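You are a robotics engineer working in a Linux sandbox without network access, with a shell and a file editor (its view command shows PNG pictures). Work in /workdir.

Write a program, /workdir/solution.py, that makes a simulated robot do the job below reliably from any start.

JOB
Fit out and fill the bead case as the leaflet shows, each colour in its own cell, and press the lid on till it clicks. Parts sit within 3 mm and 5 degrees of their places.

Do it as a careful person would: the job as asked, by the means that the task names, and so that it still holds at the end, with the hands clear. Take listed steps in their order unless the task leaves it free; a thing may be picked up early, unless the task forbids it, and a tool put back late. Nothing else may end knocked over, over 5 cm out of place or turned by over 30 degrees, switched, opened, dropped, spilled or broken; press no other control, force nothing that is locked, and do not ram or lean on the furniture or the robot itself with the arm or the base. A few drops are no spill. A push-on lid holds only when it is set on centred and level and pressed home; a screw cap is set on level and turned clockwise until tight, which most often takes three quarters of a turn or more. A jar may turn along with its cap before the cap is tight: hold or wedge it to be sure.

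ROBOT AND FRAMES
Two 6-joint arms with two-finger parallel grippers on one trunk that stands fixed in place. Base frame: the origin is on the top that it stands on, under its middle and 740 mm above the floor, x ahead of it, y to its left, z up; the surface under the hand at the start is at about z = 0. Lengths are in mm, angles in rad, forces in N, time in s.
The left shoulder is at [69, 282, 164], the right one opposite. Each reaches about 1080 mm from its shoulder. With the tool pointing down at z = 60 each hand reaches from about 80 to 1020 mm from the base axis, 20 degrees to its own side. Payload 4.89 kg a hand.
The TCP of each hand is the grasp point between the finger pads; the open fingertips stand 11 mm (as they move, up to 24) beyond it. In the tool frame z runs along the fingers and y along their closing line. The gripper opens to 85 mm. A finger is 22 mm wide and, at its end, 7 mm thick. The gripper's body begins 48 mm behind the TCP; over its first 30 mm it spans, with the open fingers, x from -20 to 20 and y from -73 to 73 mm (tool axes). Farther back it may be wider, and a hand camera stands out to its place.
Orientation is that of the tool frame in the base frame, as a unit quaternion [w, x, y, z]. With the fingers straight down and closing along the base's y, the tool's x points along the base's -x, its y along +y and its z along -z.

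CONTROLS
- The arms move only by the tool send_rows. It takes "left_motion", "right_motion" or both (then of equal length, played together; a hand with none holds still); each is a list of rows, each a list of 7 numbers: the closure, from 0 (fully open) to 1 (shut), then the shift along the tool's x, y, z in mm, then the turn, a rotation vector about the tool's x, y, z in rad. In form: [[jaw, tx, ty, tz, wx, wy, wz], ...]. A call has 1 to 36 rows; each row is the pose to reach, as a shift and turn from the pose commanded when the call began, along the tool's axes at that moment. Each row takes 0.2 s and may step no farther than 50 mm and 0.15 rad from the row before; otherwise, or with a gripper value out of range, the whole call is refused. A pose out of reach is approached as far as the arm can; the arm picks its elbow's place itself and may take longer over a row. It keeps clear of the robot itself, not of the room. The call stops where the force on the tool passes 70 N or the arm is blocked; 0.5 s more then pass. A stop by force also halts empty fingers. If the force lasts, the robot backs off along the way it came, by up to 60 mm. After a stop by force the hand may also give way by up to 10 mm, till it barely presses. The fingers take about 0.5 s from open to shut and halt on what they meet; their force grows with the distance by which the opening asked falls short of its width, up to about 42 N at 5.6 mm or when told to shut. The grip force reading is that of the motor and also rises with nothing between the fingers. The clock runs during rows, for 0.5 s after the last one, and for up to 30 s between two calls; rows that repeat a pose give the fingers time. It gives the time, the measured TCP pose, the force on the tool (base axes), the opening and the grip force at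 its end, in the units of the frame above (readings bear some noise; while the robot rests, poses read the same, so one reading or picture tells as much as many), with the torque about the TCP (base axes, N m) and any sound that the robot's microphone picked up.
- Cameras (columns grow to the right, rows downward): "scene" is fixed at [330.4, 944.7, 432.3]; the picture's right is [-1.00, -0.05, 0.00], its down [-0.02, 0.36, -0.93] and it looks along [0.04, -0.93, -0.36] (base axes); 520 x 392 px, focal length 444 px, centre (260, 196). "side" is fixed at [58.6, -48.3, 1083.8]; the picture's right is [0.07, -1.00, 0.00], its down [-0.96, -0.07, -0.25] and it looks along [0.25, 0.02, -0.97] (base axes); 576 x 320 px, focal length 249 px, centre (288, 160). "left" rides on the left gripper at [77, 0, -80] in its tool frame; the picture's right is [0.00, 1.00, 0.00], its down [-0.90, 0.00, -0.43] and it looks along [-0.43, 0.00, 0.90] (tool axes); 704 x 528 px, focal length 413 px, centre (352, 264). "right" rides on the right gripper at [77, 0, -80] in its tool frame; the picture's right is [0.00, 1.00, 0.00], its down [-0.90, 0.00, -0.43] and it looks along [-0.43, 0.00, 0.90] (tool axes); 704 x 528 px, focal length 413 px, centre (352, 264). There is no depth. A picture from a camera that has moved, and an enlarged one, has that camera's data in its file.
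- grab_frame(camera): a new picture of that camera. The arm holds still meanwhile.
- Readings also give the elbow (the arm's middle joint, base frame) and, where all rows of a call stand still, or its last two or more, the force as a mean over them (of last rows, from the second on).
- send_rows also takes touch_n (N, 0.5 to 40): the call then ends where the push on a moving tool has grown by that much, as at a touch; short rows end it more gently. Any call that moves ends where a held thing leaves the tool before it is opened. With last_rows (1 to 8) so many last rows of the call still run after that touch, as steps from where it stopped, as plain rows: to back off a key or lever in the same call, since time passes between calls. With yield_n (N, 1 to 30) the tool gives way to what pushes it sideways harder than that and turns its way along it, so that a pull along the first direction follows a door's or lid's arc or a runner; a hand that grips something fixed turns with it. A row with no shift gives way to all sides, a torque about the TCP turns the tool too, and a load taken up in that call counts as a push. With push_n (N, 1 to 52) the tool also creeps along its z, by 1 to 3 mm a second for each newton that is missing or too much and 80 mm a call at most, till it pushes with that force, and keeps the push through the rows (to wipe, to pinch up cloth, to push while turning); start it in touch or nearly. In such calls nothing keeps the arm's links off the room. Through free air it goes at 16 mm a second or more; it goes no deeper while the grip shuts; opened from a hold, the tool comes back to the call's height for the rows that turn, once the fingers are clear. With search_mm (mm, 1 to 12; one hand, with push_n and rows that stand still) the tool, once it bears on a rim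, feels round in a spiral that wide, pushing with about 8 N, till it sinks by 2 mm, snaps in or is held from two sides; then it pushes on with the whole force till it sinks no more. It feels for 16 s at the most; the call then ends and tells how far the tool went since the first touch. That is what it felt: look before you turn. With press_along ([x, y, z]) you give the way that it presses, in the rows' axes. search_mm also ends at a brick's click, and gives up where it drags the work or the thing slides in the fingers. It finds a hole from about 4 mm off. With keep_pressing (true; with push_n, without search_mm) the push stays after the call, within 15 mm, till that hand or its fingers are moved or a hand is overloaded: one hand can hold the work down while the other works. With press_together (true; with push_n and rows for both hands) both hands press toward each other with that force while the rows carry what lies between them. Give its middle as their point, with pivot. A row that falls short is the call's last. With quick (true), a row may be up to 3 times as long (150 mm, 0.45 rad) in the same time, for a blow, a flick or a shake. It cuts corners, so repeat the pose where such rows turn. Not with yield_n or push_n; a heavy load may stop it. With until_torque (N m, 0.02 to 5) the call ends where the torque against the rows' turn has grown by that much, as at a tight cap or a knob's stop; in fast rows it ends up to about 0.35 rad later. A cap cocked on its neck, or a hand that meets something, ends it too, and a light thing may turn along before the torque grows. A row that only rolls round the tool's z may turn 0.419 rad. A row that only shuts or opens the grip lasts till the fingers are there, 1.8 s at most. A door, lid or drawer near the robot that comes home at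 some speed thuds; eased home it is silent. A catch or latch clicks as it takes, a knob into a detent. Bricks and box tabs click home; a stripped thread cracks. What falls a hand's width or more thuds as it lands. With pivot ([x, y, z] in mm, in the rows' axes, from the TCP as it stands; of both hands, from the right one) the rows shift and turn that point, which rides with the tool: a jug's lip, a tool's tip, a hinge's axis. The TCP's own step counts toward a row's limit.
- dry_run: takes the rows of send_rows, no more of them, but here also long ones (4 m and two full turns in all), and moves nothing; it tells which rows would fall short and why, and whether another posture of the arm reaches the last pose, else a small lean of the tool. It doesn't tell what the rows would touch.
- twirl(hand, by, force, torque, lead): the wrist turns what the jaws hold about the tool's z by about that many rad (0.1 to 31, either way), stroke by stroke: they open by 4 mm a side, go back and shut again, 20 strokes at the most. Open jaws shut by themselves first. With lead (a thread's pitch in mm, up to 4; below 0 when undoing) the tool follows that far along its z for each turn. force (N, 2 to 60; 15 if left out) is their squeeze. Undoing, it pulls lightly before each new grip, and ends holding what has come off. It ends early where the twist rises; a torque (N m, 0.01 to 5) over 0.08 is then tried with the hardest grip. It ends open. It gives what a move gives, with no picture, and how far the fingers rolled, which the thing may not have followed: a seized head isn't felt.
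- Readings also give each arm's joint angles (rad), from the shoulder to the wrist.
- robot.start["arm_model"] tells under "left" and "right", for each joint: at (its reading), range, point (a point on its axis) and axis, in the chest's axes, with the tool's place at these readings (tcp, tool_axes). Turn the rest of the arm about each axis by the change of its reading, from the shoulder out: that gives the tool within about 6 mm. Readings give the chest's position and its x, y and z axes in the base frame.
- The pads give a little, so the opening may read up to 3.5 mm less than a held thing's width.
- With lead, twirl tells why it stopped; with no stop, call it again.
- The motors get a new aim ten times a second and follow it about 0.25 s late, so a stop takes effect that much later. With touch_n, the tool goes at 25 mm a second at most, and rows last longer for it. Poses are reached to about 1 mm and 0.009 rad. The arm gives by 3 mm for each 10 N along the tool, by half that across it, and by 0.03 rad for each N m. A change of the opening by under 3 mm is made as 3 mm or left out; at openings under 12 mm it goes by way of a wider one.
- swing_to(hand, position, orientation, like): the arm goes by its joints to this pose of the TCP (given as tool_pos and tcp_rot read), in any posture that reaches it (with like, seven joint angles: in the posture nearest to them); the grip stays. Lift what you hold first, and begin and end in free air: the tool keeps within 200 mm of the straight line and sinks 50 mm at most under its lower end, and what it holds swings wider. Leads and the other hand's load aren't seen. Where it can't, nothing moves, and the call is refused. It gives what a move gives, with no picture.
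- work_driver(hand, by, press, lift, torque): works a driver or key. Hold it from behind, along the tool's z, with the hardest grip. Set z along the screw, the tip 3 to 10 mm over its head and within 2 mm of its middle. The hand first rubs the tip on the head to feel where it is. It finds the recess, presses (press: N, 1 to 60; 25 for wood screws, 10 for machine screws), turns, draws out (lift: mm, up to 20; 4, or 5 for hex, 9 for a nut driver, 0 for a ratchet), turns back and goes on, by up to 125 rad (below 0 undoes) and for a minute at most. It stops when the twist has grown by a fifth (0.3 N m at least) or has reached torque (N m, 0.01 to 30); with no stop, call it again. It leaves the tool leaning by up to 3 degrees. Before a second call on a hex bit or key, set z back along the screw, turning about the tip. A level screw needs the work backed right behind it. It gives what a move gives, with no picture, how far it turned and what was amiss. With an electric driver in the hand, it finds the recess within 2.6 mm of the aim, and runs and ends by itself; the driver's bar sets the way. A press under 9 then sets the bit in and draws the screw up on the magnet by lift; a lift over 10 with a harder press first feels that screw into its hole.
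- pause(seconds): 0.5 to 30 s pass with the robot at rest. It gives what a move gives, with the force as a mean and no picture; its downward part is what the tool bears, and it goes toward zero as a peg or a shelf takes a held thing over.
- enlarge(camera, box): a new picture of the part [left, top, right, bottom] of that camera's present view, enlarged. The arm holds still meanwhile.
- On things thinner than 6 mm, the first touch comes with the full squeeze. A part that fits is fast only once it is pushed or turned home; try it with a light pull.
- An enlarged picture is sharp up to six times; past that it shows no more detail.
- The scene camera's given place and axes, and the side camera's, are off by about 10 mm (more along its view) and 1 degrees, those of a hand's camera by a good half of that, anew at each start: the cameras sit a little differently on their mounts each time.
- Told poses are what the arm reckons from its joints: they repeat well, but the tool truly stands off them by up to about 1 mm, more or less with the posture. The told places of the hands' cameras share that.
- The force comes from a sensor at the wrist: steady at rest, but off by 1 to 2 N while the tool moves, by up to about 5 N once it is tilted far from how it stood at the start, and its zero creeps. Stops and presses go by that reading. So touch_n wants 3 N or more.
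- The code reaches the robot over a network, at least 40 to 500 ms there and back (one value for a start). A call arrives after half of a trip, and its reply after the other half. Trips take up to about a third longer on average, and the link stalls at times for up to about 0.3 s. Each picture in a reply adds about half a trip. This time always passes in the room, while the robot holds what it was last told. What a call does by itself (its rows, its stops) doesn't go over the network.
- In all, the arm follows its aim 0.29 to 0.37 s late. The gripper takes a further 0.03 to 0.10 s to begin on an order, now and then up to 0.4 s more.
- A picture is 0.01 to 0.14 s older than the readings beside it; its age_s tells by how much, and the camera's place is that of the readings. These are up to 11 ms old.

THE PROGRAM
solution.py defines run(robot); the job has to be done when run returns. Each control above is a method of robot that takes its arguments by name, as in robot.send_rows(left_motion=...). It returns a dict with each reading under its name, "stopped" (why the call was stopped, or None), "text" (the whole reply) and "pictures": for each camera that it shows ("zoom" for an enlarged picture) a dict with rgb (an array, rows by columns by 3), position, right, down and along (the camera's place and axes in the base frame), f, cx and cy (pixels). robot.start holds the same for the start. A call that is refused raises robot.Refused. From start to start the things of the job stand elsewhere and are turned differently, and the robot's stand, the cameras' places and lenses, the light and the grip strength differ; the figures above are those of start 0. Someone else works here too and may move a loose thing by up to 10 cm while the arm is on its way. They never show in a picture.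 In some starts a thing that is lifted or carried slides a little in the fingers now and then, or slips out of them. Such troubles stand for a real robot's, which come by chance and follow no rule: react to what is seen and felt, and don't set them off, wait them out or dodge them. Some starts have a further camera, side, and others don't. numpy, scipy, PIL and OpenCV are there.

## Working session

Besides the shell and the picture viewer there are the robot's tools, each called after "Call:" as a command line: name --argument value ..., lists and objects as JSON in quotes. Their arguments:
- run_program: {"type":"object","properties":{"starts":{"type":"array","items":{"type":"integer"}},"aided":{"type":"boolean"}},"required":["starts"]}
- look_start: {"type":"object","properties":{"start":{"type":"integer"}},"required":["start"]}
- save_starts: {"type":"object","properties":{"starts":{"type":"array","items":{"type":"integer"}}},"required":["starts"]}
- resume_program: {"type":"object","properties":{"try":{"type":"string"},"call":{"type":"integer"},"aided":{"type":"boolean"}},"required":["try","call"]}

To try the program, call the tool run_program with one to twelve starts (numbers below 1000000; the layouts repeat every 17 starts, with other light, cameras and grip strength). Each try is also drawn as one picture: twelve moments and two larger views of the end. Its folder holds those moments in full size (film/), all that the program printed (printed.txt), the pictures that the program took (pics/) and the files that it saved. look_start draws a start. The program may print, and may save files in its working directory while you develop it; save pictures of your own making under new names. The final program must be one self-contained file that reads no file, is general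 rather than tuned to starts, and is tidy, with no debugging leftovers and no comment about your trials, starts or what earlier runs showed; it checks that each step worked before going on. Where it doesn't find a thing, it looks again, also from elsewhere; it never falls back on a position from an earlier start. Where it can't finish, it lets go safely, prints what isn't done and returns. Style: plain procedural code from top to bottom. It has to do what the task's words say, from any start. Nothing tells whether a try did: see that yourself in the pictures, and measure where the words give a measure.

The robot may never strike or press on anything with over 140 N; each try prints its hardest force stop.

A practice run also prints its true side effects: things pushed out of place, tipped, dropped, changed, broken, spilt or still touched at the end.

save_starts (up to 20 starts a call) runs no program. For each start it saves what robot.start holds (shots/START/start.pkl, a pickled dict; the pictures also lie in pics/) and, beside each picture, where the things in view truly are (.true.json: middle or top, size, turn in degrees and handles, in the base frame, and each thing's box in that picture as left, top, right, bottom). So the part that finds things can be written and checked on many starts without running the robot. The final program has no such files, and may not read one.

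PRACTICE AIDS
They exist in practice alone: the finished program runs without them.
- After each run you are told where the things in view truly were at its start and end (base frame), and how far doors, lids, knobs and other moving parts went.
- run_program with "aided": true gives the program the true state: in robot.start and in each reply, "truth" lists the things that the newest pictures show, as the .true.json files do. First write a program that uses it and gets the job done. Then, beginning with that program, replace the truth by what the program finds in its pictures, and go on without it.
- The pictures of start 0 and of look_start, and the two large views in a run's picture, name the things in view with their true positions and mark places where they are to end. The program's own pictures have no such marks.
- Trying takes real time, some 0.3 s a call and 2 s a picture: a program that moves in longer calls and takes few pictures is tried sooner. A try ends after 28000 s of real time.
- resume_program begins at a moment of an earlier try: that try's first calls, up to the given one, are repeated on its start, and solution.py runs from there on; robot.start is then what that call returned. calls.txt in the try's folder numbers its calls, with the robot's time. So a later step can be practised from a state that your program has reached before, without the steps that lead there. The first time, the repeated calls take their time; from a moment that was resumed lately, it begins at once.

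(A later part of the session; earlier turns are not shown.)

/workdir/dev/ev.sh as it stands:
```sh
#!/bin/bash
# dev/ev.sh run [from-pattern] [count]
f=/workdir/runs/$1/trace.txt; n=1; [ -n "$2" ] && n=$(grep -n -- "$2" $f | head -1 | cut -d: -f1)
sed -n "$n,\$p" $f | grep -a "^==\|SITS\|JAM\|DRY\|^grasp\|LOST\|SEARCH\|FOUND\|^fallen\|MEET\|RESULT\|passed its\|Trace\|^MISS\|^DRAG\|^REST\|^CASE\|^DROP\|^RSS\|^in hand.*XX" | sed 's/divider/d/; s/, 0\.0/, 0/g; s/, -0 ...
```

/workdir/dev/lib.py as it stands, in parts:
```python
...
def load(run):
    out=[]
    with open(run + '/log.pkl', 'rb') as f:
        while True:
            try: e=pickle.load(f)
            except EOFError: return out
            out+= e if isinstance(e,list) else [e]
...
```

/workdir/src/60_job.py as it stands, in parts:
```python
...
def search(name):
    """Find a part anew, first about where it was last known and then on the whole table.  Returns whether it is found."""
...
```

```bash
cd /workdir && W=130 dev/ev.sh 021_start29 "" 150
```

```text
== long d 1
grasp long d 1 left put in 24 [441.3, 236.8, 42.8, -111.7, 0, 0]
DROP [407.0, 158.8, 126.3, -103.4, 0, 0]
LOST long d 1 [407.0, 158.8, 126.3, -103.4, 0, 0]
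SEARCH long d 1 [404.9, 150.1, 102.5, 76.6, 0, 0]
fallen long d 1 0.86 [453.9, 194.9, 3.3, 65.2, 0.5, 98.0]
fallen long d 1 0.82 [453.7, 194.7, 2.0, 65.4, 0, 90.8]
FOUND long d 1 [453.7, 194.8, 1.5, 65.4, 0, 90.0] | true [0.7, -1.1, 0.5] yaw -0.4 tilt 90
DRAG long d 1 left [453.7, 194.8, 26.3, -24.6, 0, 0] [473.0, 189.6, 26.3, -24.6, 0, 0]
SEARCH long d 1 [473.0, 189.6, 1.5, 65.4, 0, 90.0]
fallen long d 1 0.75 [460.5, 192.9, 1.8, 65.4, 0, 91.3]
fallen long d 1 0.81 [460.4, 192.9, 1.8, 65.4, 0, -90.5]
FOUND long d 1 [460.4, 192.9, 1.5, 65.4, 0, 90.0] | true [0.3, -0.5, 0.5] yaw -0.4 tilt 90
grasp long d 1 left hand over 44 [443.8, 156.5, 24.0, -114.6, 0, 0]
LOST long d 1 [444.1, 157.8, 89.7, -114.5, -0.3, 0.3]
SEARCH long d 1 [460.7, 194.0, 66.9, 65.5, 0.3, 89.7]
fallen long d 1 0.89 [453.7, 184.2, 2.8, 55.2, 0.1, 97.1]
fallen long d 1 0.8 [453.4, 184.4, 2.0, 55.2, 0.1, -88.4]
FOUND long d 1 [453.3, 184.4, 1.5, 55.2, 0, 90.0] | true [0.8, -0.2, 0.5] yaw -0.2 tilt 90
grasp long d 1 left hand over 44 [430.5, 151.6, 24.0, 55.2, 0, 0]
MEET [400.0, 150.0, 92.0, -25.0, 0, 45.0] [370.5, 181.3, 107.9, -25.0, 0, -45.0] [401.0, 130.9, 108.9, 155.0, 0, -45.0]
LOST long d 1 [410.9, 162.3, 96.4, 28.4, -0.2, -15.1]
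SEARCH long d 1 [448.9, 176.2, 74.8, 28.4, -0.2, 74.9]
fallen long d 1 0.89 [449.8, 175.5, 3.1, 32.8, 0, -97.3]
fallen long d 1 0.81 [449.9, 175.3, 1.5, 32.8, 0, -90.9]
FOUND long d 1 [449.9, 175.2, 1.5, 32.8, 0, 90.0] | true [1.4, 0, 0.5] yaw 0.2 tilt 90
grasp long d 1 left hand over 44 [416.2, 153.6, 24.0, 32.8, 0, 0]
MEET [400.0, 150.0, 92.0, -25.0, 0, 45.0] [370.5, 181.3, 107.9, -25.0, 0, -45.0] [401.0, 130.9, 108.9, 155.0, 0, -45.0]
SITS long d 1 [-1.2, 0.1, -0.3, 0, 0, 0] 0.9 | true [0.0, -0.4, 0] yaw 0.0 tilt 0
== long d 2
grasp long d 2 left put in 24 [411.0, 251.0, 42.8, -111.3, 0, 0]
DROP [335.3, 102.8, 127.5, -97.2, 0, 0]
LOST long d 2 [335.3, 102.8, 127.5, -97.2, 0, 0]
SEARCH long d 2 [334.2, 93.9, 103.7, 82.8, 0, 0]
fallen long d 2 0.91 [364.6, 154.1, 37.2, 65.4, 14.2, 82.1]
fallen long d 2 0.92 [364.8, 154.4, 36.7, 65.3, 14.2, -96.7]
FOUND long d 2 [364.8, 154.4, 36.7, 65.3, 14.2, -96.7] | true [1.0, -0.8, 0.3] yaw -0.3 tilt 96
DRAG long d 2 left [364.8, 154.4, 61.5, -24.7, 0, 0] [471.1, 182.9, 61.5, -24.7, 0, 0]
SEARCH long d 2 [471.1, 182.9, 36.7, 65.3, 14.2, -96.7]
fallen long d 2 0.94 [365.6, 154.6, 37.7, 65.2, 14.2, 79.2]
fallen long d 2 0.9 [365.6, 154.5, 36.8, 65.2, 14.2, -96.8]
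FOUND long d 2 [365.6, 154.5, 36.8, 65.2, 14.2, -96.8] | true [0.6, -0.2, 0.2] yaw -0.2 tilt 96
grasp long d 2 left hand over 36 [349.2, 124.0, 63.2, -114.8, -14.2, 6.8]
MEET [200.0, 100.0, 92.0, 155.0, 0, -45.0] [241.4, 94.2, 104.2, -25.0, 0, -45.0] [184.7, 88.5, 108.9, -25.0, 0, 45.0]
MEET [250.0, 150.0, 92.0, 155.0, 0, -45.0] [291.4, 144.2, 104.2, -25.0, 0, -45.0] [234.7, 138.5, 108.9, -25.0, 0, 45.0]
MEET [400.0, 150.0, 92.0, 205.0, 0, -45.0] [431.1, 178.0, 104.2, 25.0, 0, -45.0] [399.0, 130.9, 108.9, 25.0, 0, 45.0]
MEET [400.0, 150.0, 92.0, 180.0, 0, -45.0] [440.0, 162.2, 104.2, 0, 0, -45.0] [391.0, 133.1, 108.9, 0, 0, 45.0]
MEET [400.0, 150.0, 92.0, 155.0, 0, -45.0] [441.4, 144.2, 104.2, -25.0, 0, -45.0] [384.7, 138.5, 108.9, -25.0, 0, 45.0]
MEET [350.0, 150.0, 92.0, 155.0, 0, -45.0] [391.4, 144.2, 104.2, -25.0, 0, -45.0] [334.7, 138.5, 108.9, -25.0, 0, 45.0]
REST long d 2 [400.0, 140.0, 6.5, -30.0, 0, -90.0] [365.4, 160.0, 23.8, 150.0, 0, 0]
SEARCH long d 2 [400.0, 140.0, 11.4, -30.0, 0, -90.0]
CASE [332.6, -0.1, 26.0, -90.2, 0, 0] [376.7, -67.1, 26.0, -87.3, 0, 0]
fallen long d 2 0.86 [400.9, 140.6, 9.5, 150.6, -4.9, -90.6]
fallen long d 2 0.82 [400.9, 140.5, 9.2, 150.6, -4.7, -91.7]
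FOUND long d 2 [400.9, 140.5, 9.2, 150.6, -4.7, 88.3] | true [-0.7, -0.9, -0.2] yaw 0.4 tilt 89
grasp long d 2 left hand over 44 [367.2, 159.0, 29.7, -29.4, 4.7, 1.7]
MEET [400.0, 100.0, 92.0, 25.0, 0, 45.0] [431.1, 128.0, 104.2, -155.0, 0, 45.0] [399.0, 80.9, 108.9, 25.0, 0, 45.0]
SITS long d 2 [-0.7, 0.4, -0.5, -0.1, -0.1, 0] 0.9 | true [-0.2, 0.6, 0] yaw 0.0 tilt 0
RESULT long d 1 True
RESULT long d 2 True
== short d 1
SEARCH short d 1 [376.5, 253.8, 19.0, -111.4, 0, 0]
fallen short d 1 0.87 [304.2, 281.7, 19.1, 48.7, -0.1, -1.7]
fallen short d 1 0.89 [276.8, 305.7, 19.2, 48.6, 0, 10.3]
FOUND short d 1 [276.8, 305.7, 19.2, -131.4, 0, -10.3] | true [-1.6, 2.9, -0.2] yaw 0.4 tilt 0
grasp short d 1 left put in 24 [264.8, 285.6, 42.6, -131.4, 0, -10.3]
DROP [265.1, 285.9, 124.5, -131.5, 0, -10.3]
LOST short d 1 [265.1, 285.9, 124.5, -131.5, 0, -10.3]
SEARCH short d 1 [277.1, 306.0, 101.0, -131.5, 0, -10.3]
fallen short d 1 0.78 [275.4, 307.4, 19.0, 48.9, -0.2, -0.4]
fallen short d 1 0.79 [275.7, 307.5, 19.3, 49.0, 0, -0.4]
FOUND short d 1 [275.6, 307.6, 19.0, -131.0, 0, 0] | true [-1.2, 0.8, 0] yaw -0.0 tilt 0
grasp short d 1 left put in 24 [291.2, 325.6, 42.5, -131.0, -15.0, 0]
CASE [375.4, -66.4, 26.0, -87.5, 0, 0] [390.1, -114.0, 26.0, -88.3, 0, 0]
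JAM short d 1 False
JAM short d 1 False
JAM short d 1 False
JAM short d 1 False
JAM short d 1 False
JAM short d 1 False
JAM short d 1 False
REST short d 1 [360.0, 40.0, 15.0, 0, 0, 0] [336.2, 40.0, 38.5, 0, -15.0, 0]
SEARCH short d 1 [360.0, 40.0, 64.0, 0, 0, 0]
CASE [386.2, -114.0, 26.0, -86.8, 0, 0] [366.9, -48.9, 26.0, -89.8, 0, 0]
fallen short d 1 0.68 [357.2, 40.2, 53.0, 0.3, 0.3, 2.6]
fallen short d 1 0.83 [357.3, 39.8, 53.1, 0.2, 0, 0.9]
FOUND short d 1 [357.3, 39.8, 53.1, 0.2, 0, 0.9] | true [0.7, 0.2, -0.1] yaw -0.2 tilt 0
grasp short d 1 left put in 24 [380.4, 39.5, 76.9, 0.2, 0, 0.9]
SITS short d 1 [1.7, -0.4, 0.3, 0, 0, 0] 0.71 | true [0.4, -1.0, 0] yaw 0.0 tilt 0
== short d 2
grasp short d 2 left set down 12 [352.1, 301.1, 48.8, 48.6, 0, 0]
DROP [352.2, 301.6, 108.3, 48.5, 0, 0]
LOST short d 2 [352.2, 301.6, 108.3, 48.5, 0, 0]
SEARCH short d 2 [321.8, 267.1, 78.5, -131.5, 0, 0]
fallen short d 2 0.85 [297.0, 288.3, 19.1, 48.3, -0.2, -5.6]
fallen short d 2 0.85 [320.5, 266.8, 19.2, 48.2, -0.2, 0.1]
FOUND short d 2 [320.6, 266.7, 19.0, -131.8, 0, 0] | true [-1.2, 0.9, 0] yaw -0.2 tilt 0
grasp short d 2 left set down 12 [351.2, 301.0, 48.8, 48.2, 0, 0]
REST short d 2 [460.0, 320.0, 15.0, -30.0, 0, 0] [420.2, 343.0, 44.8, 150.0, 0, 0]
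SEARCH short d 2 [460.0, 320.0, 15.4, -30.0, 0, 0]
fallen short d 2 0.95 [295.6, 289.7, 18.6, 48.6, 0.6, 2.8]
fallen short d 2 0.77 [296.7, 289.0, 19.4, 48.4, 0.1, -3.3]
FOUND short d 2 [296.1, 289.6, 19.0, -131.5, 0, 0] | true [-0.9, 0.4, 0] yaw -0.5 tilt 0
grasp short d 2 left put in 14 [280.9, 272.4, 42.8, -131.5, 0, 0]
SITS short d 2 [-0.0, -0.6, 0.3, 0.3, -0.1, 0] 0.68 | true [-0.6, -1.0, 0] yaw 0.0 tilt 0
== short d 3
SEARCH short d 3 [315.0, 278.0, 19.0, -111.4, 0, 0]
fallen short d 3 0.88 [458.8, 320.2, 14.7, 150.2, -0.2, -0.9]
fallen short d 3 0.94 [459.2, 320.1, 15.3, 150.2, -0.1, -0.6]
FOUND short d 3 [459.2, 320.1, 15.0, -29.9, 0, 0] | true [0.8, 0.4, 0] yaw -0.1 tilt 0
grasp short d 3 left put in 24 [479.1, 308.6, 38.8, -29.9, 0, 0]
DROP [451.7, 193.7, 126.0, -21.2, 0, 0]
LOST short d 3 [451.7, 193.7, 126.0, -21.2, 0, 0]
SEARCH short d 3 [430.3, 202.0, 102.1, -21.2, 0, 0]
fallen short d 3 0.73 [444.1, 259.3, 15.2, 154.4, 0, -0.7]
fallen short d 3 0.91 [444.1, 259.7, 15.4, 154.4, -0.1, -0.8]
FOUND short d 3 [444.1, 259.5, 15.0, -25.6, 0, 0] | true [0.6, 0.8, 0] yaw -0.4 tilt 0
grasp short d 3 left put in 24 [464.8, 249.6, 38.8, -25.6, 0, 0]
JAM short d 3 False
JAM short d 3 False
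JAM short d 3 False
JAM short d 3 False
CASE [369.9, -50.6, 26.0, -89.3, 0, 0] [391.8, -35.2, 26.0, -91.3, 0, 0]
CASE [391.8, -35.2, 26.0, -91.3, 0, 0] [402.3, -38.9, 26.0, -91.6, 0, 0]
CASE [402.3, -38.9, 26.0, -91.6, 0, 0] [412.5, -42.4, 26.0, -91.7, 0, 0]
CASE [412.5, -42.4, 26.0, -91.7, 0, 0] [422.3, -45.8, 26.0, -92.1, 0, 0]
JAM short d 3 True
JAM short d 3 False
SITS short d 3 [0.2, -0.2, 0.3, 0, 0, 0] 0.67 | true [-0.0, -0.6, 0] yaw 0.0 tilt 0
RESULT short d 1 True
RESULT short d 2 True
RESULT short d 3 True
== yellow pot
grasp yellow pot left set down 52 [119.2, 201.3, 46.5, -30.0, 20.0, 0]
REST yellow pot [260.0, 40.0, 21.0, 0, 0, 0] [263.0, 38.3, 46.5, -30.0, 20.0, 0]
DROP [155.5, 160.5, 132.5, -30.0, 20.0, 0]
SEARCH yellow pot [152.5, 162.3, 107.0, 0, 0, 0]
fallen yellow pot 1.0 [40.7, 263.6, 18.9, -6.0, 87.3, -149.1]
fallen yellow pot 0.67 [40.2, 263.8, 19.7, 6.5, -12.2, -12.0]
FOUND yellow pot [33.3, 269.3, 48.3, -38.6, 162.9, 0] | true [-20.6, -0.2, -31.3] yaw -86.4 tilt 88
grasp yellow pot left set down 52 [27.4, 265.2, 68.6, -86.9, 34.9, 18.0]
SEARCH yellow pot [33.3, 269.3, 48.3, -38.6, 162.9, 0]
DRY [0.0, 209.7, 145.7, -87.5, 34.9, 17.5] [222.3, 343.6, 197.6, 21.4, 55.0, 0] (row 1: the arm would meet the robot's body; short
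DRY [0.0, 209.7, 145.7, -87.5, 34.9, 17.5] [222.3, 343.6, 197.6, 21.4, 55.0, 0] (row 1: the arm would meet the robot's body; short
DRY [0.0, 209.7, 145.7, -87.5, 34.9, 17.5] [222.3, 343.6, 197.6, 21.4, 55.0, 0] (row 1: the arm would meet the robot's body; short
DRY [0.0, 209.7, 145.7, -87.5, 34.9, 17.5] [222.3, 343.6, 197.6, 21.4, 55.0, 0] (row 1: the arm would meet the robot's body; short
DRY [0.0, 209.7, 145.7, -87.5, 34.9, 17.5] [222.3, 343.6, 197.6, 21.4, 55.0, 0] (row 1: the arm would meet the robot's body; short
DRY [0.0, 209.7, 145.7, -87.5, 34.9, 17.5] [158.0, 170.0, 141.9, -38.6, 55.0, 0] (row 1: the arm would meet the robot's body; shor
DRY [0.0, 209.7, 145.7, -87.5, 34.9, 17.5] [158.0, 170.0, 141.9, -38.6, 55.0, 0] (row 1: the arm would meet the robot's body; shor
DRY [0.0, 209.7, 145.7, -87.5, 34.9, 17.5] [158.0, 170.0, 141.9, -38.6, 55.0, 0] (row 1: the arm would meet the robot's body; shor
```

```bash
cd /workdir && f=runs/021_start29/trace.txt; n=$(grep -an "^grasp long divider 2 left hand over 36" $f | cut -d: -f1); sed -n "$n,$((n+75))p" $f | cut -c1-215
```

```text
grasp long divider 2 left hand over 36 [349.2, 124.0, 63.2, -114.8, -14.2, 6.8]
    677.9 l [348.8, 144.3, 135.4, -114.8, -14.2, 6.8] err [-0.8, -0.1, -0.0] F [-0.9, 0.3, 0.0] op 35.9 0.2
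    679.1 l [348.8, 144.3, 135.4, -114.8, -14.2, 6.8] err [0.6, 0.5, 0.1] F [-1.3, 0.1, -0.2] op 35.9 0.0
    680.4 l [348.8, 144.3, 135.4, -114.8, -14.2, 6.8] err [-0.5, -1.0, -0.1] F [-1.4, 0.0, -0.1] op 35.9 0.0
  pic 83 close_on>take>take left
part long divider 2 [-0.5, 0.1, -0.2] -0.05 0.92 | true [1.1, 0.1, 0.2] yaw -0.2 tilt 96
    682.1 l [349.1, 131.0, 90.2, -114.8, -14.2, 6.8] err [-1.2, -1.1, 0.3] F [-0.8, 0.2, 0.0] op 35.9 0.0
    683.4 l [349.1, 131.0, 90.2, -114.8, -14.2, 6.8] err [1.0, 0.4, 0.5] F [-1.0, 0.0, 0.0] op 35.9 0.1
    684.7 l [349.1, 131.0, 90.2, -114.8, -14.2, 6.8] err [-0.3, 0.3, -0.6] F [-1.0, -0.1, -0.2] op 35.9 0.0
  pic 84 close_on>take>take left
part long divider 2 [0.3, -0.1, -0.0] 0.01 0.93 | true [0.8, 0.1, 0.2] yaw -0.2 tilt 96
    686.2 l [349.2, 130.3, 86.3, -114.8, -14.2, 6.8] err [-0.3, 0.2, -0.4] F [-1.1, -0.3, 0.1] op 35.9 0.1
    689.1 l [349.4, 122.7, 59.4, -114.8, -14.2, 6.8] err [0.0, 0.4, -0.6] F [-1.0, -0.4, -0.3] op 35.9 0.0
    690.7 l [349.4, 122.7, 59.4, -114.8, -14.2, 6.8] err [-1.0, 0.5, -0.5] F [-0.9, -0.1, -0.6] op 30.0 30.2
    692.0 l [349.4, 122.7, 71.4, -114.8, -14.2, 6.8] err [-0.9, 0.4, -0.8] F [-1.2, 0.7, -0.7] op 30.0 29.5
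    693.6 l [349.4, 122.7, 112.6, -114.8, -14.2, 6.8] err [-0.5, 0.8, -0.7] F [-1.0, -0.4, -0.4] op 30.0 29.9
MEET [200.0, 100.0, 92.0, 155.0, 0.0, -45.0] [241.4, 94.2, 104.2, -25.0, -0.0, -45.0] [184.7, 88.5, 108.9, -25.0, 0.0, 45.0]
    699.5 l [241.4, 94.2, 104.2, -25.0, -0.0, -45.0] err [-0.1, 0.1, -0.2] F [-0.3, 0.6, -0.8] op 30.0 30.2
    700.7 l [241.4, 94.2, 104.2, -25.0, -0.0, -45.0] err [-0.1, 0.1, -0.3] F [-0.4, 0.5, -0.8] op 30.0 30.0
    706.1 r [148.9, 11.6, 193.7, -25.0, 0.0, 45.0] err [-1.0, -0.2, 0.1] F [1.9, 1.9, -0.3] op 23.7 0.0
    707.7 r [174.3, 66.1, 133.6, -25.0, 0.0, 45.0] err [-0.6, 0.2, -0.0] F [1.6, 1.7, 0.3] op 23.7 0.0
    708.9 r [174.3, 66.1, 133.6, -25.0, 0.0, 45.0] err [0.5, 0.3, -0.1] F [1.9, 1.6, 0.0] op 23.7 0.2
    711.0 r [184.7, 88.5, 108.9, -25.0, 0.0, 45.0] err [-2.9, -8.7, 8.7] F [1.5, 2.0, 0.4] op 23.7 0.0 stopped in row 6 (right hand): the force on the tool changed by as much as was asked; the commanded pose now lie
    712.5 r [181.0, 80.5, 117.7, -25.0, 0.0, 45.0] err [0.5, -0.2, 0.2] F [1.8, 1.9, 0.3] op 23.7 0.0
    714.1 r [148.9, 11.6, 193.7, -25.0, 0.0, 45.0] err [0.3, -0.2, -0.5] F [2.2, 2.5, -0.2] op 23.7 0.1
    715.2 r [148.9, 11.6, 200.0, -25.0, 0.0, 45.0] err [0.1, -0.6, 0.6] F [1.9, 2.5, -0.2] op 23.7 0.1
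    720.2 r [400.0, -480.0, 340.0, 0.0, 0.0, 0.0] err [1.0, 0.1, 0.2] F [-0.3, 0.2, -0.5] op 23.7 0.0
MEET [250.0, 150.0, 92.0, 155.0, 0.0, -45.0] [291.4, 144.2, 104.2, -25.0, -0.0, -45.0] [234.7, 138.5, 108.9, -25.0, 0.0, 45.0]
    722.1 l [291.4, 144.2, 104.2, -25.0, -0.0, -45.0] err [0.4, 0.7, -0.2] F [-1.0, 0.6, -1.1] op 30.0 29.9
    723.4 l [291.4, 144.2, 104.2, -25.0, -0.0, -45.0] err [0.4, 0.6, -0.1] F [-1.0, 0.2, -1.0] op 30.0 29.3
    724.6 l [291.4, 144.2, 104.2, -25.0, -0.0, -45.0] err [0.3, 0.7, -0.2] F [-0.7, 0.6, -1.1] op 30.0 29.6
    725.9 l [291.4, 144.2, 104.2, -25.0, -0.0, -45.0] err [-0.3, -0.7, -0.5] F [-1.0, 0.7, -1.1] op 30.0 30.1
    731.2 r [198.9, 61.6, 193.7, -25.0, 0.0, 45.0] err [0.1, -0.0, 0.2] F [1.8, 2.0, -0.1] op 23.7 0.0
    732.8 r [224.3, 116.1, 133.6, -25.0, 0.0, 45.0] err [0.3, -0.2, -0.1] F [1.8, 1.7, 0.2] op 23.7 0.0
    734.9 r [234.7, 138.5, 108.9, -25.0, 0.0, 45.0] err [-3.5, -8.6, 9.3] F [1.4, 2.0, 0.9] op 23.7 0.0 stopped in row 6 (right hand): the force on the tool changed by as much as was asked; the commanded pose now li
    736.4 r [230.8, 130.1, 118.1, -25.0, 0.0, 45.0] err [0.3, -0.2, -0.0] F [2.1, 2.1, 0.6] op 23.7 0.0
    738.0 r [198.9, 61.6, 193.7, -25.0, 0.0, 45.0] err [0.0, -0.1, -0.7] F [1.8, 2.4, -0.2] op 23.7 0.0
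    739.1 r [198.9, 61.6, 200.0, -25.0, 0.0, 45.0] err [0.2, -0.0, -0.4] F [1.9, 2.2, 0.2] op 23.7 0.0
    744.4 r [400.0, -480.0, 340.0, 0.0, 0.0, 0.0] err [0.8, -0.4, -0.2] F [-0.1, 0.5, -0.2] op 23.7 0.1
MEET [400.0, 150.0, 92.0, 205.0, 0.0, -45.0] [431.1, 178.0, 104.2, 25.0, -0.0, -45.0] [399.0, 130.9, 108.9, 25.0, 0.0, 45.0]
    747.2 l [431.1, 178.0, 104.2, 25.0, -0.0, -45.0] err [0.0, -0.5, 0.4] F [-1.1, -0.7, -1.7] op 30.0 29.7
    748.4 l [431.1, 178.0, 104.2, 25.0, -0.0, -45.0] err [0.0, -0.5, 0.3] F [-1.0, -0.3, -2.1] op 30.0 30.2
    749.7 l [431.1, 178.0, 104.2, 25.0, -0.0, -45.0] err [0.0, -0.8, -0.4] F [-0.8, 0.3, -0.9] op 30.0 29.7
    751.0 l [431.1, 178.0, 104.2, 25.0, -0.0, -45.0] err [-0.4, 0.5, -0.5] F [-0.8, -0.2, -1.3] op 30.0 29.8
    756.1 r [434.8, 54.0, 193.7, 25.0, 0.0, 45.0] err [0.4, 0.4, -0.0] F [2.1, 2.4, 0.0] op 23.7 0.0
    757.7 r [409.4, 108.5, 133.6, 25.0, 0.0, 45.0] err [0.6, 0.5, -0.1] F [2.1, 2.0, 0.5] op 23.7 0.1
    759.0 r [409.4, 108.5, 133.6, 25.0, 0.0, 45.0] err [-0.3, 0.2, 0.1] F [2.2, 2.6, 0.1] op 23.7 0.1
    761.1 r [399.0, 130.9, 108.9, 25.0, 0.0, 45.0] err [3.9, -7.8, 8.4] F [2.2, 2.3, 0.5] op 23.7 0.1 stopped in row 6 (right hand): the force on the tool changed by as much as was asked; the commanded pose now lies
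    762.7 r [402.6, 123.1, 117.5, 25.0, 0.0, 45.0] err [0.3, -0.1, -0.2] F [2.2, 2.6, 0.3] op 23.7 0.1
    764.3 r [434.8, 54.0, 193.7, 25.0, 0.0, 45.0] err [-0.3, -0.7, -0.3] F [2.1, 2.7, -0.2] op 23.7 0.0
    765.4 r [434.8, 54.0, 200.0, 25.0, 0.0, 45.0] err [-0.3, -0.7, -0.6] F [2.1, 2.5, 0.1] op 23.7 0.0
    770.4 r [400.0, -480.0, 340.0, 0.0, 0.0, 0.0] err [-1.5, -0.9, -1.9] F [0.1, 0.5, -0.1] op 23.7 0.0
MEET [400.0, 150.0, 92.0, 180.0, 0.0, -45.0] [440.0, 162.2, 104.2, -0.0, -0.0, -45.0] [391.0, 133.1, 108.9, -0.0, 0.0, 45.0]
    772.4 l [440.0, 162.2, 104.2, 0.0, -0.0, -45.0] err [0.4, 1.4, -1.7] F [-1.0, -0.2, -2.1] op 30.0 29.6
    773.7 l [440.0, 162.2, 104.2, -0.0, -0.0, -45.0] err [0.5, 1.4, -1.7] F [-0.9, -0.1, -2.2] op 30.0 29.9
    774.9 l [440.0, 162.2, 104.2, -0.0, -0.0, -45.0] err [-0.5, 0.3, 0.2] F [-0.8, 0.4, -1.6] op 30.0 29.7
    780.0 r [391.0, 48.3, 193.7, 0.0, 0.0, 45.0] err [-0.6, 0.0, -0.5] F [2.0, 2.6, 0.2] op 23.7 0.1
    781.6 r [391.0, 108.4, 133.6, -0.0, 0.0, 45.0] err [-0.2, 0.0, -0.1] F [1.9, 2.2, 0.4] op 23.7 0.1
    783.7 r [391.0, 133.1, 108.9, -0.0, 0.0, 45.0] err [-0.5, -8.9, 8.9] F [2.1, 2.7, 0.0] op 23.7 0.1 stopped in row 6 (right hand): the force on the tool changed by as much as was asked; the commanded pose now lie
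    785.2 r [391.0, 124.3, 117.7, -0.0, 0.0, 45.0] err [-0.2, -0.3, 0.3] F [2.0, 2.5, 0.0] op 23.7 0.0
    786.8 r [391.0, 48.3, 193.7, -0.0, 0.0, 45.0] err [-0.5, -0.8, -0.9] F [2.3, 2.7, -0.3] op 23.7 0.1
    787.9 r [391.0, 48.3, 200.0, -0.0, 0.0, 45.0] err [-0.2, -0.4, -0.5] F [1.8, 2.8, 0.0] op 23.7 0.0
    793.0 r [400.0, -480.0, 340.0, 0.0, 0.0, 0.0] err [-1.6, -0.6, -1.7] F [0.6, 0.5, -0.6] op 23.7 0.0
MEET [400.0, 150.0, 92.0, 155.0, 0.0, -45.0] [441.4, 144.2, 104.2, -25.0, -0.0, -45.0] [384.7, 138.5, 108.9, -25.0, 0.0, 45.0]
    795.1 l [441.4, 144.2, 104.2, -25.0, -0.0, -45.0] err [-0.8, 1.2, -0.7] F [-0.4, 0.5, -1.3] op 30.0 29.7
    796.3 l [441.4, 144.2, 104.2, -25.0, -0.0, -45.0] err [-0.7, 1.2, -0.6] F [-0.3, 0.7, -1.3] op 30.0 29.7
    797.6 l [441.4, 144.2, 104.2, -25.0, -0.0, -45.0] err [0.7, -0.3, -0.5] F [-0.9, 0.7, -1.6] op 30.0 29.6
    799.0 l [441.4, 144.2, 104.2, -25.0, -0.0, -45.0] err [-1.0, 0.7, 0.3] F [-0.8, 0.5, -1.5] op 30.0 29.7
    804.0 r [348.9, 61.6, 193.7, -25.0, 0.0, 45.0] err [-0.7, -0.5, -0.4] F [1.8, 1.7, 0.2] op 23.7 0.0
    805.6 r [374.3, 116.1, 133.6, -25.0, 0.0, 45.0] err [-0.4, -0.3, -0.3] F [1.4, 2.0, 0.3] op 23.7 0.0
    807.7 r [384.7, 138.5, 108.9, -25.0, 0.0, 45.0] err [-4.6, -8.5, 9.1] F [1.5, 1.4, 0.5] op 23.7 0.1 stopped in row 6 (right hand): the force on the tool changed by as much as was asked; the commanded pose now li
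    809.2 r [380.7, 129.9, 118.3, -25.0, 0.0, 45.0] err [-0.6, -0.0, -0.2] F [1.3, 1.8, 0.4] op 23.7 0.5
    810.9 r [348.9, 61.6, 193.7, -25.0, 0.0, 45.0] err [-0.7, -0.0, -1.0] F [2.0, 2.2, -0.2] op 23.7 0.1
    811.9 r [348.9, 61.6, 200.0, -25.0, 0.0, 45.0] err [-0.5, -0.0, -0.5] F [1.6, 1.8, 0.1] op 23.7 0.2
    817.0 r [400.0, -480.0, 340.0, 0.0, 0.0, 0.0] err [-1.2, -1.1, -2.3] F [0.2, 0.3, -0.2] op 23.7 0.1
MEET [350.0, 150.0, 92.0, 155.0, 0.0, -45.0] [391.4, 144.2, 104.2, -25.0, -0.0, -45.0] [334.7, 138.5, 108.9, -25.0, 0.0, 45.0]
```

```bash
cd /workdir && cat > tmp/casemove.py <<'E'
import sys
exec(open('dev/lib.py').read())
L=load('runs/'+sys.argv[1]); last=None
for i,l in enumerate(L):
    t=l['truth']; t=(t['things'] if isinstance(t,dict) else t) or []
    c=[x for x in t if x['name']=='bead case']
    if c:
        p=np.r_[c[0]['centre'][:2],c[0]['yaw']]
        if last is not None and np.abs(p-last[1]).max()>2: print(last[0],'->',i,l['tag'],l['read']['time_s'],last[1],p)
        last=(i,p)
E
python tmp/casemove.py 021_start29; f=runs/021_start29/trace.txt; n=$(grep -an "^grasp short divider 1 left put in 24 \[291" $f | cut -d: -f1); sed -n "$n,$((n+70))p" $f | cut -c1-190
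```

```text
84 -> 85 look_at>search>hand_over 864.7 [333.   0. -90.] [377. -67. -87.]
119 -> 120 line_up>put_in 1193.6 [376. -67. -88.] [ 391. -114.  -88.]
128 -> 129 line_up>put_in 1292.5 [ 390. -115.  -88.] [ 385. -114.  -87.]
131 -> 132 look_at>search>put_in 1322.6 [ 386. -114.  -87.] [367. -49. -90.]
197 -> 198 line_up>put_in 1853.2 [370. -50. -89.] [393. -36. -91.]
201 -> 202 line_up>put_in 1896.4 [393. -36. -91.] [403. -39. -92.]
205 -> 206 line_up>put_in 1939.6 [403. -39. -92.] [413. -43. -92.]
209 -> 210 line_up>put_in 1982.9 [413. -43. -92.] [423. -46. -92.]
214 -> 215 line_up>put_in 2032.9 [422. -47. -92.] [427. -51. -91.]
grasp short divider 1 left put in 24 [291.2, 325.6, 42.5, -131.0, -15.0, 0.0]
    1175.2 l [304.0, 340.2, 115.0, -131.0, -15.0, 0.0] err [0.4, 0.3, 0.5] F [-1.3, 0.2, -0.6] op 24.4 0.1
    1176.4 l [304.0, 340.2, 115.0, -131.0, -15.0, 0.0] err [0.2, 0.2, -0.6] F [-1.2, 0.1, -0.5] op 24.4 0.1
  pic 118 close_on>take>take left
part short divider 1 [-0.1, 0.0, 0.0] 0.19 0.73 | true [-1.1, 0.8, 0.0] yaw -0.2 tilt 0
    1178.2 l [296.0, 331.2, 69.6, -130.8, -15.0, 0.0] err [-0.1, -0.2, -0.3] F [-1.1, 0.2, -0.1] op 24.4 0.0
  pic 119 close_on>take>take left
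part short divider 1 [0.2, -0.2, 0.0] -0.23 0.68 | true [-1.3, 1.0, 0.0] yaw 0.0 tilt 0
    1179.9 l [295.1, 330.3, 65.7, -131.0, -15.0, 0.0] err [-0.2, 0.8, -0.6] F [-1.6, 0.4, -0.1] op 24.4 0.0
    1181.1 l [295.1, 330.3, 65.7, -131.0, -15.0, 0.0] err [-0.2, -0.6, 0.4] F [-1.1, 0.4, 0.1] op 24.4 0.2
    1182.3 l [295.1, 330.3, 65.7, -131.0, -15.0, 0.0] err [0.1, -0.3, -0.8] F [-1.0, 0.5, -0.3] op 24.4 0.1
    1184.2 l [291.0, 325.6, 42.5, -131.0, -15.0, 0.0] err [-0.1, 0.3, -0.1] F [-1.3, 0.1, -0.7] op 24.4 0.1
    1185.8 l [291.0, 325.6, 42.5, -131.0, -15.0, 0.0] err [0.2, 0.2, 0.1] F [-0.4, -0.4, 0.4] op 3.0 25.4
    1187.1 l [291.0, 325.6, 54.5, -131.0, -15.0, 0.0] err [-0.3, 0.1, 0.1] F [-1.8, 0.9, -0.5] op 3.3 24.9
    1188.8 l [291.0, 325.6, 99.5, -131.0, -15.0, 0.0] err [0.3, 0.3, -0.4] F [-1.2, 0.2, -0.8] op 3.0 25.1
    1193.6 l [343.5, -22.7, 103.5, 2.5, -15.0, 0.0] err [-1.0, 0.0, -1.1] F [-1.3, -0.5, -0.3] op 3.3 24.6
  pic 120 line_up>put_in left
in hand [0.3, -0.4, -1.0] [0.2, -0.4, 0.0] 0.37 | true [-2.2, 1.0, -11.8] yaw 1.1 tilt 3
case [13.0, 1.8, 0.0, 0.9, 0.0, 0.0] 0.15
    1195.7 l [343.5, -22.7, 200.0, 2.5, -15.0, 0.0] err [-0.6, -0.5, -1.2] F [-1.5, -0.4, -1.1] op 3.3 25.3
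    1200.5 l [400.0, 480.0, 340.0, 0.0, -0.0, 0.0] err [2.4, -0.8, -0.2] F [-1.1, -0.1, -0.2] op 3.0 24.9
    1204.9 r [294.0, -69.9, 251.8, 2.5, -15.0, 0.0] err [-0.8, 0.7, -0.0] F [0.3, -0.8, 0.8] op 59.9 0.1
  pic 121 look_at>line_up>put_in right
    1210.6 r [437.2, -63.7, 251.8, 160.9, -15.0, 0.0] err [-0.9, -0.3, 0.4] F [0.2, 0.5, 0.3] op 59.9 0.0
    1212.3 r [456.8, -62.9, 251.8, 182.5, -15.0, 0.0] err [-0.9, -0.5, 0.3] F [-0.1, 0.0, 0.4] op 59.9 0.0
  pic 122 look_at>line_up>put_in right
    1217.9 r [408.6, -18.7, 251.8, 29.2, -15.0, 0.0] err [-0.9, -0.2, 0.2] F [0.5, 0.1, 0.2] op 59.9 0.0
    1222.2 r [371.9, 15.0, 251.8, -87.5, -15.0, 0.0] err [-0.8, -0.4, -0.1] F [-0.4, -1.1, 0.8] op 59.9 0.0
  pic 123 look_at>line_up>put_in right
CASE [375.4, -66.4, 26.0, -87.5, -0.0, 0.0] [390.1, -114.0, 26.0, -88.3, -0.0, 0.0]
    1227.2 r [400.0, -480.0, 340.0, 0.0, 0.0, 0.0] err [-3.6, -0.4, -0.2] F [-0.2, 0.5, 0.4] op 59.9 0.1
    1232.5 l [358.8, -69.8, 103.5, 1.7, -15.0, 0.0] err [-1.3, -0.5, -1.6] F [-1.3, -0.4, -0.4] op 3.0 25.0
  pic 124 line_up>put_in left
in hand [0.0, 0.0, 0.0] [0.0, 0.0, 0.0] 0.0 | true [-3.2, -0.3, -13.3] yaw -0.4 tilt 4
case [1.2, -0.8, 0.0, -0.0, -0.0, 0.0] 0.99
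    1234.2 l [379.4, -70.1, 99.5, 1.6, -15.0, 0.0] err [-1.3, -0.0, -1.4] F [-1.3, 0.2, -0.2] op 3.0 25.0
    1235.4 l [379.4, -70.1, 99.5, 1.6, -15.0, 0.0] err [0.6, 0.2, 0.2] F [-1.7, -0.5, -0.6] op 3.0 24.8
    1236.7 l [379.4, -70.1, 99.5, 1.6, -15.0, 0.0] err [-0.5, -0.1, 0.2] F [-1.5, -0.7, -0.9] op 3.0 25.0
    1239.5 l [379.4, -70.1, 40.0, 1.6, -15.0, 0.0] err [-0.4, -0.8, 29.1] F [-1.4, -0.4, 1.7] op 3.3 24.4 stopped in row 11 (left hand): the force on the tool changed by as much as was asked
lowered 26.57
JAM short divider 1 False
    1241.2 l [379.4, -70.1, 99.5, 1.6, -15.0, 0.0] err [-0.8, -0.1, -0.0] F [-1.0, -0.3, -0.7] op 3.0 24.8
    1242.7 l [360.0, -70.7, 103.5, 1.6, -15.0, 0.0] err [-0.9, -0.5, -0.3] F [-1.1, -0.7, -0.4] op 3.0 25.0
  pic 125 line_up>put_in left
in hand [1.9, -0.1, -1.3] [0.2, -0.1, 0.0] 0.0 | true [-1.9, 0.6, -11.7] yaw 0.2 tilt 1
case [0.4, -0.2, 0.0, -0.0, 0.0, 0.0] 1.0
    1244.3 l [379.7, -70.3, 99.5, 1.6, -15.0, 0.0] err [-0.2, -0.6, -0.5] F [-1.4, -0.3, -0.4] op 3.0 24.9
    1245.5 l [379.7, -70.3, 99.5, 1.6, -15.0, 0.0] err [-0.8, 0.3, 0.3] F [-1.4, -0.5, -0.7] op 3.0 24.8
    1246.8 l [379.7, -70.3, 99.5, 1.6, -15.0, 0.0] err [0.6, -0.3, 0.5] F [-1.5, -0.4, -0.7] op 3.0 24.8
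    1250.4 l [379.7, -70.3, 40.0, 1.6, -15.0, 0.0] err [0.4, -0.2, 14.5] F [-0.8, -0.5, 0.8] op 3.0 25.0 stopped in row 14 (left hand): the force on the tool changed by as much as was asked;
lowered 11.97
JAM short divider 1 False
    1252.2 l [379.7, -70.3, 99.5, 1.6, -15.0, 0.0] err [0.6, -0.1, -0.2] F [-1.1, -0.3, -0.5] op 3.0 24.6
    1253.7 l [362.4, -70.8, 103.5, 1.6, -15.0, 0.0] err [0.9, 0.1, -0.0] F [-0.9, -0.5, -1.0] op 3.0 24.9
  pic 126 line_up>put_in left
in hand [-0.5, -0.2, -1.3] [0.7, -0.5, 0.0] 0.52 | true [-2.1, 0.3, -12.0] yaw 0.6 tilt 1
case [-1.2, -0.5, 0.0, 0.1, 0.0, 0.0] 1.0
    1255.3 l [380.9, -70.2, 99.5, 1.0, -15.0, -0.0] err [0.9, -0.3, 0.2] F [-2.0, -0.5, -0.1] op 3.0 25.5
    1256.5 l [380.9, -70.2, 99.5, 1.0, -15.0, -0.0] err [-0.1, 0.5, 0.2] F [-0.8, -0.5, -0.8] op 3.0 24.7
    1260.1 l [380.9, -70.2, 40.0, 1.0, -15.0, -0.0] err [-0.4, 0.4, 14.5] F [-0.6, -0.5, 0.4] op 3.0 24.7 stopped in row 14 (left hand): the force on the tool changed by as much as was asked
lowered 11.97
JAM short divider 1 False
    1262.0 l [380.9, -70.2, 99.5, 1.0, -15.0, -0.0] err [-0.3, 0.3, -0.0] F [-1.2, -0.3, -1.0] op 3.0 25.0
    1263.5 l [357.2, -71.4, 103.5, 1.7, -15.0, 0.0] err [0.7, 0.4, -0.3] F [-0.7, -0.4, -0.3] op 3.0 24.1
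  pic 127 line_up>put_in left
in hand [1.5, -0.2, -1.1] [0.1, -0.0, 0.0] 0.0 | true [-2.5, 0.3, -12.5] yaw 0.2 tilt 1
case [-0.2, 0.2, 0.0, 0.0, 0.0, 0.0] 1.0
    1265.1 l [376.3, -70.7, 99.5, 1.7, -15.0, -0.0] err [0.1, 0.2, -0.1] F [-1.4, -0.5, -0.5] op 3.0 24.8
    1266.4 l [376.3, -70.7, 99.5, 1.7, -15.0, -0.0] err [-0.2, 0.3, -0.2] F [-1.5, -0.5, -0.3] op 3.0 24.9
    1269.3 l [376.3, -70.7, 40.0, 1.7, -15.0, -0.0] err [-0.0, -0.2, 29.0] F [-1.3, -0.4, 1.8] op 3.0 24.4 stopped in row 11 (left hand): the force on the tool changed by as much as was aske
lowered 26.47
```

```bash
cd /workdir && for r in runs/01[5-9]_* runs/02*; do [ -f $r/trace.txt ] && awk -v r=$(basename $r) '/^==/{n=$0} /^in hand/{print r, n, $0}' $r/trace.txt; done | python -c "
import sys,re
tot=0
for l in sys.stdin:
    m=re.search(r'true \[(.*?)\] yaw (\S+) tilt (\S+)',l)
    if not m: continue
    tot+=1
    v=[float(x) for x in m.group(1).split(',')]
    if abs(v[2])>2.2 or (float(m.group(3))>3 and 'pot' not in l): print(l.strip()[:150].replace('divider','d'))
print(tot)
" | head -70
```

```text
018_start3 == short d 2 in hand [0.9, 0.4, 0.5] [-0.2, -0.0, 0.0] 0.52 | true [-0.9, 0.1, -0.8] yaw 0.3 tilt 179
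018_start3 == short d 2 in hand [0.6, 0.4, 0.6] [-0.2, -0.9, 0.0] 0.62 | true [-0.7, 0.6, -0.5] yaw -0.2 tilt 179
018_start3 == short d 2 in hand [0.1, -0.4, -0.2] [0.3, -0.1, 0.0] 0.45 | true [0.6, 0.8, -0.7] yaw -0.0 tilt 179
018_start3 == short d 2 in hand [0.0, -0.4, -0.2] [0.3, -0.1, 0.0] 0.45 | true [0.7, 0.2, -0.9] yaw -0.2 tilt 179
018_start3 == short d 2 in hand [1.0, 0.4, 0.2] [-0.2, 0.0, 0.0] 0.54 | true [-1.4, 0.5, -1.0] yaw 0.1 tilt 179
018_start3 == short d 2 in hand [0.9, 0.4, 0.6] [-0.2, -0.1, 0.0] 0.62 | true [-1.4, 0.4, -0.8] yaw -0.4 tilt 179
018_start3 == short d 2 in hand [1.1, 0.5, 0.4] [-0.4, 0.0, 0.0] 0.43 | true [-1.5, 0.0, -1.0] yaw -0.4 tilt 179
018_start3 == short d 2 in hand [-0.7, 0.6, -2.0] [-0.3, 0.9, 0.0] 0.56 | true [-1.7, 0.5, -0.6] yaw -0.4 tilt 179
018_start6 == lid in hand [2.5, 0.9, -13.0] [0.2, -1.0, 0.0] 0.69 | true [-4.9, -0.2, -11.0] yaw 0.3 tilt 1
018_start6 == lid in hand [2.2, 0.9, -12.6] [0.3, -1.4, 0.0] 0.74 | true [-4.5, -0.5, -10.1] yaw 0.3 tilt 1
018_start6 == lid in hand [2.0, 0.9, -13.7] [0.2, -1.2, 0.0] 0.7 | true [-5.1, 0.0, -10.2] yaw 0.2 tilt 1
018_start6 == lid in hand [0.6, -0.1, 1.7] [-0.3, -1.2, 0.0] 0.31 | true [-5.6, 0.8, -11.1] yaw -0.6 tilt 1
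018_start6 == lid in hand [-0.6, -0.5, -1.2] [0.3, -2.1, 0.0] 0.6 | true [1.2, 2.4, 0.9] yaw 0.3 tilt 11
018_start6 == lid in hand [-0.6, -0.5, -1.4] [0.3, -2.2, 0.0] 0.58 | true [1.5, 1.9, 1.3] yaw 0.8 tilt 10
019_start23 == short d 2 in hand [-2.5, 1.1, -3.5] [-0.2, -1.2, 0.0] 0.53 | true [0.7, 0.6, -3.4] yaw -0.3 tilt 4
019_start23 == pink pot in hand [2.0, 0.2, -4.7] [0.0, 0.0, 0.0] 0.95 | true [-0.2, 0.4, -4.4] yaw 56.9 tilt 0
019_start26 == red pot in hand [-0.3, -0.4, -5.2] [0.0, 0.0, 0.0] 0.92 | true [1.0, 0.4, -4.5] yaw 19.1 tilt 10
021_start19 == long d 1 in hand [0.3, -0.8, 7.3] [-0.0, 5.4, 0.0] 0.75 | true [-2.3, -0.6, -0.7] yaw -0.1 tilt 15
021_start19 == long d 1 in hand [-0.4, -1.2, 3.9] [-0.4, 3.5, 0.0] 0.6 | true [-2.4, -0.6, -0.4] yaw -0.2 tilt 16
021_start19 == long d 1 in hand [0.1, -1.1, 4.4] [-0.3, 3.7, 0.0] 0.62 | true [-2.0, -0.5, -0.4] yaw -0.1 tilt 16
021_start19 == long d 1 in hand [-0.1, -0.9, 4.2] [-0.3, 3.2, 0.0] 0.62 | true [-2.1, -0.6, -1.1] yaw -0.2 tilt 16
021_start19 == long d 1 in hand [0.1, -1.2, 5.1] [-0.4, 3.7, 0.0] 0.66 | true [-2.4, -0.7, -0.5] yaw 0.2 tilt 16
021_start29 == long d 1 in hand [1.5, 1.3, -0.2] [0.2, -0.5, 0.0] 0.98 | true [-0.9, -0.2, -3.5] yaw -0.2 tilt 2
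021_start29 == short d 1 in hand [0.3, -0.4, -1.0] [0.2, -0.4, 0.0] 0.37 | true [-2.2, 1.0, -11.8] yaw 1.1 tilt 3
021_start29 == short d 1 in hand [0.0, 0.0, 0.0] [0.0, 0.0, 0.0] 0.0 | true [-3.2, -0.3, -13.3] yaw -0.4 tilt 4
021_start29 == short d 1 in hand [1.9, -0.1, -1.3] [0.2, -0.1, 0.0] 0.0 | true [-1.9, 0.6, -11.7] yaw 0.2 tilt 1
021_start29 == short d 1 in hand [-0.5, -0.2, -1.3] [0.7, -0.5, 0.0] 0.52 | true [-2.1, 0.3, -12.0] yaw 0.6 tilt 1
021_start29 == short d 1 in hand [1.5, -0.2, -1.1] [0.1, -0.0, 0.0] 0.0 | true [-2.5, 0.3, -12.5] yaw 0.2 tilt 1
021_start29 == short d 1 in hand [0.3, 0.3, -0.6] [-0.1, 0.7, 0.0] 0.5 | true [1.8, -0.3, -11.5] yaw 0.6 tilt 1
021_start29 == short d 1 in hand [0.0, 0.0, 0.0] [0.0, 0.0, 0.0] 0.0 | true [-3.3, -0.7, -13.7] yaw 0.2 tilt 5
021_start29 == short d 1 in hand [0.0, 0.0, 0.0] [0.0, 0.0, 0.0] 0.0 | true [-2.9, -0.0, -13.6] yaw -0.3 tilt 5
021_start29 == short d 1 in hand [0.0, 0.0, 0.0] [0.0, 0.0, 0.0] 0.0 | true [-2.5, -0.5, -10.6] yaw -0.2 tilt 0
021_start29 == short d 3 in hand [1.7, 0.2, -1.8] [-0.1, -3.0, 0.0] 0.42 | true [3.2, -0.2, -8.2] yaw 0.1 tilt 12
021_start29 == short d 3 in hand [2.5, -0.3, -1.1] [-0.2, -2.8, 0.0] 0.3 | true [3.2, 0.2, -8.5] yaw -0.3 tilt 15
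021_start29 == short d 3 in hand [0.1, -0.2, -5.0] [0.3, -1.0, 0.0] 0.43 | true [4.2, -0.3, -9.4] yaw -0.3 tilt 17
021_start29 == short d 3 in hand [0.1, -0.3, -5.1] [0.1, -1.2, 0.0] 0.29 | true [4.7, -0.4, -10.0] yaw -0.3 tilt 20
021_start29 == short d 3 in hand [-1.2, 0.4, -6.2] [-0.0, 1.3, 0.0] 0.65 | true [-5.0, 0.0, -11.1] yaw 0.4 tilt 24
021_start29 == short d 3 in hand [0.1, 0.5, -5.9] [-0.2, 1.1, 0.0] 0.45 | true [-6.6, -0.3, -13.7] yaw 0.4 tilt 28
021_start29 == short d 3 in hand [0.1, 0.3, -6.0] [0.1, 1.0, 0.0] 0.56 | true [-7.2, -0.3, -15.3] yaw -0.3 tilt 30
021_start29 == short d 3 in hand [0.1, 0.3, -5.9] [0.0, 1.0, 0.0] 0.52 | true [-6.9, 0.2, -14.7] yaw 0.1 tilt 30
021_start29 == short d 3 in hand [0.7, 0.1, -4.7] [0.4, -1.5, 0.0] 0.5 | true [7.0, -0.1, -15.5] yaw -0.7 tilt 30
021_start29 == short d 3 in hand [0.7, -0.1, -2.3] [-0.1, -3.0, 0.0] 0.66 | true [2.1, -0.4, -6.2] yaw -0.4 tilt 9
021_start29 == short d 3 in hand [0.5, -0.7, -1.7] [0.0, -3.4, 0.0] 0.64 | true [1.9, -0.4, -6.1] yaw 0.1 tilt 9
021_start31 == purple pot in hand [0.8, -0.7, -3.1] [0.0, 0.0, 0.0] 0.94 | true [1.2, -1.1, -3.4] yaw 70.6 tilt 0
286
```

```bash
cd /workdir && cat > tmp/moved.py <<'E'
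import sys
exec(open('dev/lib.py').read())
L=load('runs/'+sys.argv[1]); last={}
for i,l in enumerate(L):
    t=l['truth']; t=(t['things'] if isinstance(t,dict) else t) or []
    for x in t:
        if 'rack' in x['name'] or x['name'] in ('bead case',):
            p=np.r_[x['centre'][:2],x['yaw']]; n=x['name']
            if n in last and np.abs(p-last[n][1]).max()>2.5: print(n,last[n][0],'->',i,l['tag'],last[n][2],l['read']['time_s'],last[n][1],p)
            last[n]=(i,p,l['read']['time_s'])
E
for r in 29 19 27 28 30 31 32; do echo == $r; python tmp/moved.py 021_start$r; done; f=runs/021_start29/trace.txt; n=$(grep -an "^REST long divider 2" $f | cut -d: -f1); sed -n "$((n-3)),$((n+10))p" $f | cut -c1-190
```

```text
== 29
bead case 84 -> 85 look_at>search>hand_over 684.7 864.7 [333.   0. -90.] [377. -67. -87.]
bead case 119 -> 120 line_up>put_in 1178.2 1193.6 [376. -67. -88.] [ 391. -114.  -88.]
bead case 128 -> 129 line_up>put_in 1278.2 1292.5 [ 390. -115.  -88.] [ 385. -114.  -87.]
bead case 131 -> 132 look_at>search>put_in 1304.4 1322.6 [ 386. -114.  -87.] [367. -49. -90.]
bead case 197 -> 198 line_up>put_in 1840.8 1853.2 [370. -50. -89.] [393. -36. -91.]
bead case 201 -> 202 line_up>put_in 1883.9 1896.4 [393. -36. -91.] [403. -39. -92.]
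bead case 205 -> 206 line_up>put_in 1927.2 1939.6 [403. -39. -92.] [413. -43. -92.]
bead case 209 -> 210 line_up>put_in 1970.5 1982.9 [413. -43. -92.] [423. -46. -92.]
bead case 214 -> 215 line_up>put_in 2024.5 2032.9 [422. -47. -92.] [427. -51. -91.]
== 19
bead case 39 -> 40 look_at>search>put_in 253.1 271.1 [302.  45. -86.] [362.  71. -84.]
== 27
== 28
== 30
== 31
== 32
    837.1 r [298.9, 61.6, 193.7, -25.0, 0.0, 45.0] err [-0.4, -0.1, -0.2] F [2.1, 2.7, -0.1] op 23.7 0.0
    838.2 r [298.9, 61.6, 200.0, -25.0, 0.0, 45.0] err [-0.6, 0.1, -0.4] F [1.6, 2.6, 0.2] op 23.7 0.2
    843.3 r [400.0, -480.0, 340.0, 0.0, 0.0, 0.0] err [2.0, 0.0, 0.6] F [0.0, 0.7, 0.1] op 23.7 0.0
REST long divider 2 [400.0, 140.0, 6.5, -30.0, 0.0, -90.0] [365.4, 160.0, 23.8, 150.0, -0.0, 0.0]
    849.9 l [373.2, 155.3, 94.3, 97.5, -0.0, -13.5] err [0.4, 0.9, -1.1] F [-1.0, -0.4, -0.8] op 30.0 29.8
    852.7 l [365.4, 160.0, 90.0, 150.0, -0.0, 0.0] err [0.3, 0.8, -1.0] F [-1.3, 0.2, -0.9] op 30.0 30.2
    856.5 l [365.4, 160.0, 20.8, 150.0, -0.0, 0.0] err [0.9, 0.9, 7.9] F [-1.4, 0.2, 0.0] op 29.2 30.2 stopped in row 15 (left hand): the force on the tool changed by as much as was asked; t
    858.6 l [365.4, 160.0, 28.7, 150.0, -0.0, 0.0] err [0.8, 0.9, -0.0] F [-1.2, 0.3, -0.3] op 40.0 0.0
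    860.5 l [365.4, 160.0, 90.0, 150.0, -0.0, 0.0] err [0.3, 1.1, 0.6] F [-1.4, -0.1, -0.7] op 40.0 0.0
SEARCH long divider 2 [400.0, 140.0, 11.4, -30.0, 0.0, -90.0]
    864.7 l [370.0, 88.0, 211.5, 60.0, -15.0, 0.0] err [-1.0, 1.1, 0.4] F [-1.6, -0.3, -0.4] op 85.1 0.1
  pic 85 look_at>search>hand_over left
    870.4 l [422.5, 179.0, 211.5, -97.5, -15.0, 0.0] err [-0.2, 0.5, 0.9] F [-0.9, -0.1, -1.1] op 85.1 0.1
    872.0 l [430.0, 192.0, 211.5, -120.0, -15.0, 0.0] err [-1.1, 0.4, 1.4] F [-1.3, 0.0, -0.7] op 85.1 0.1
```

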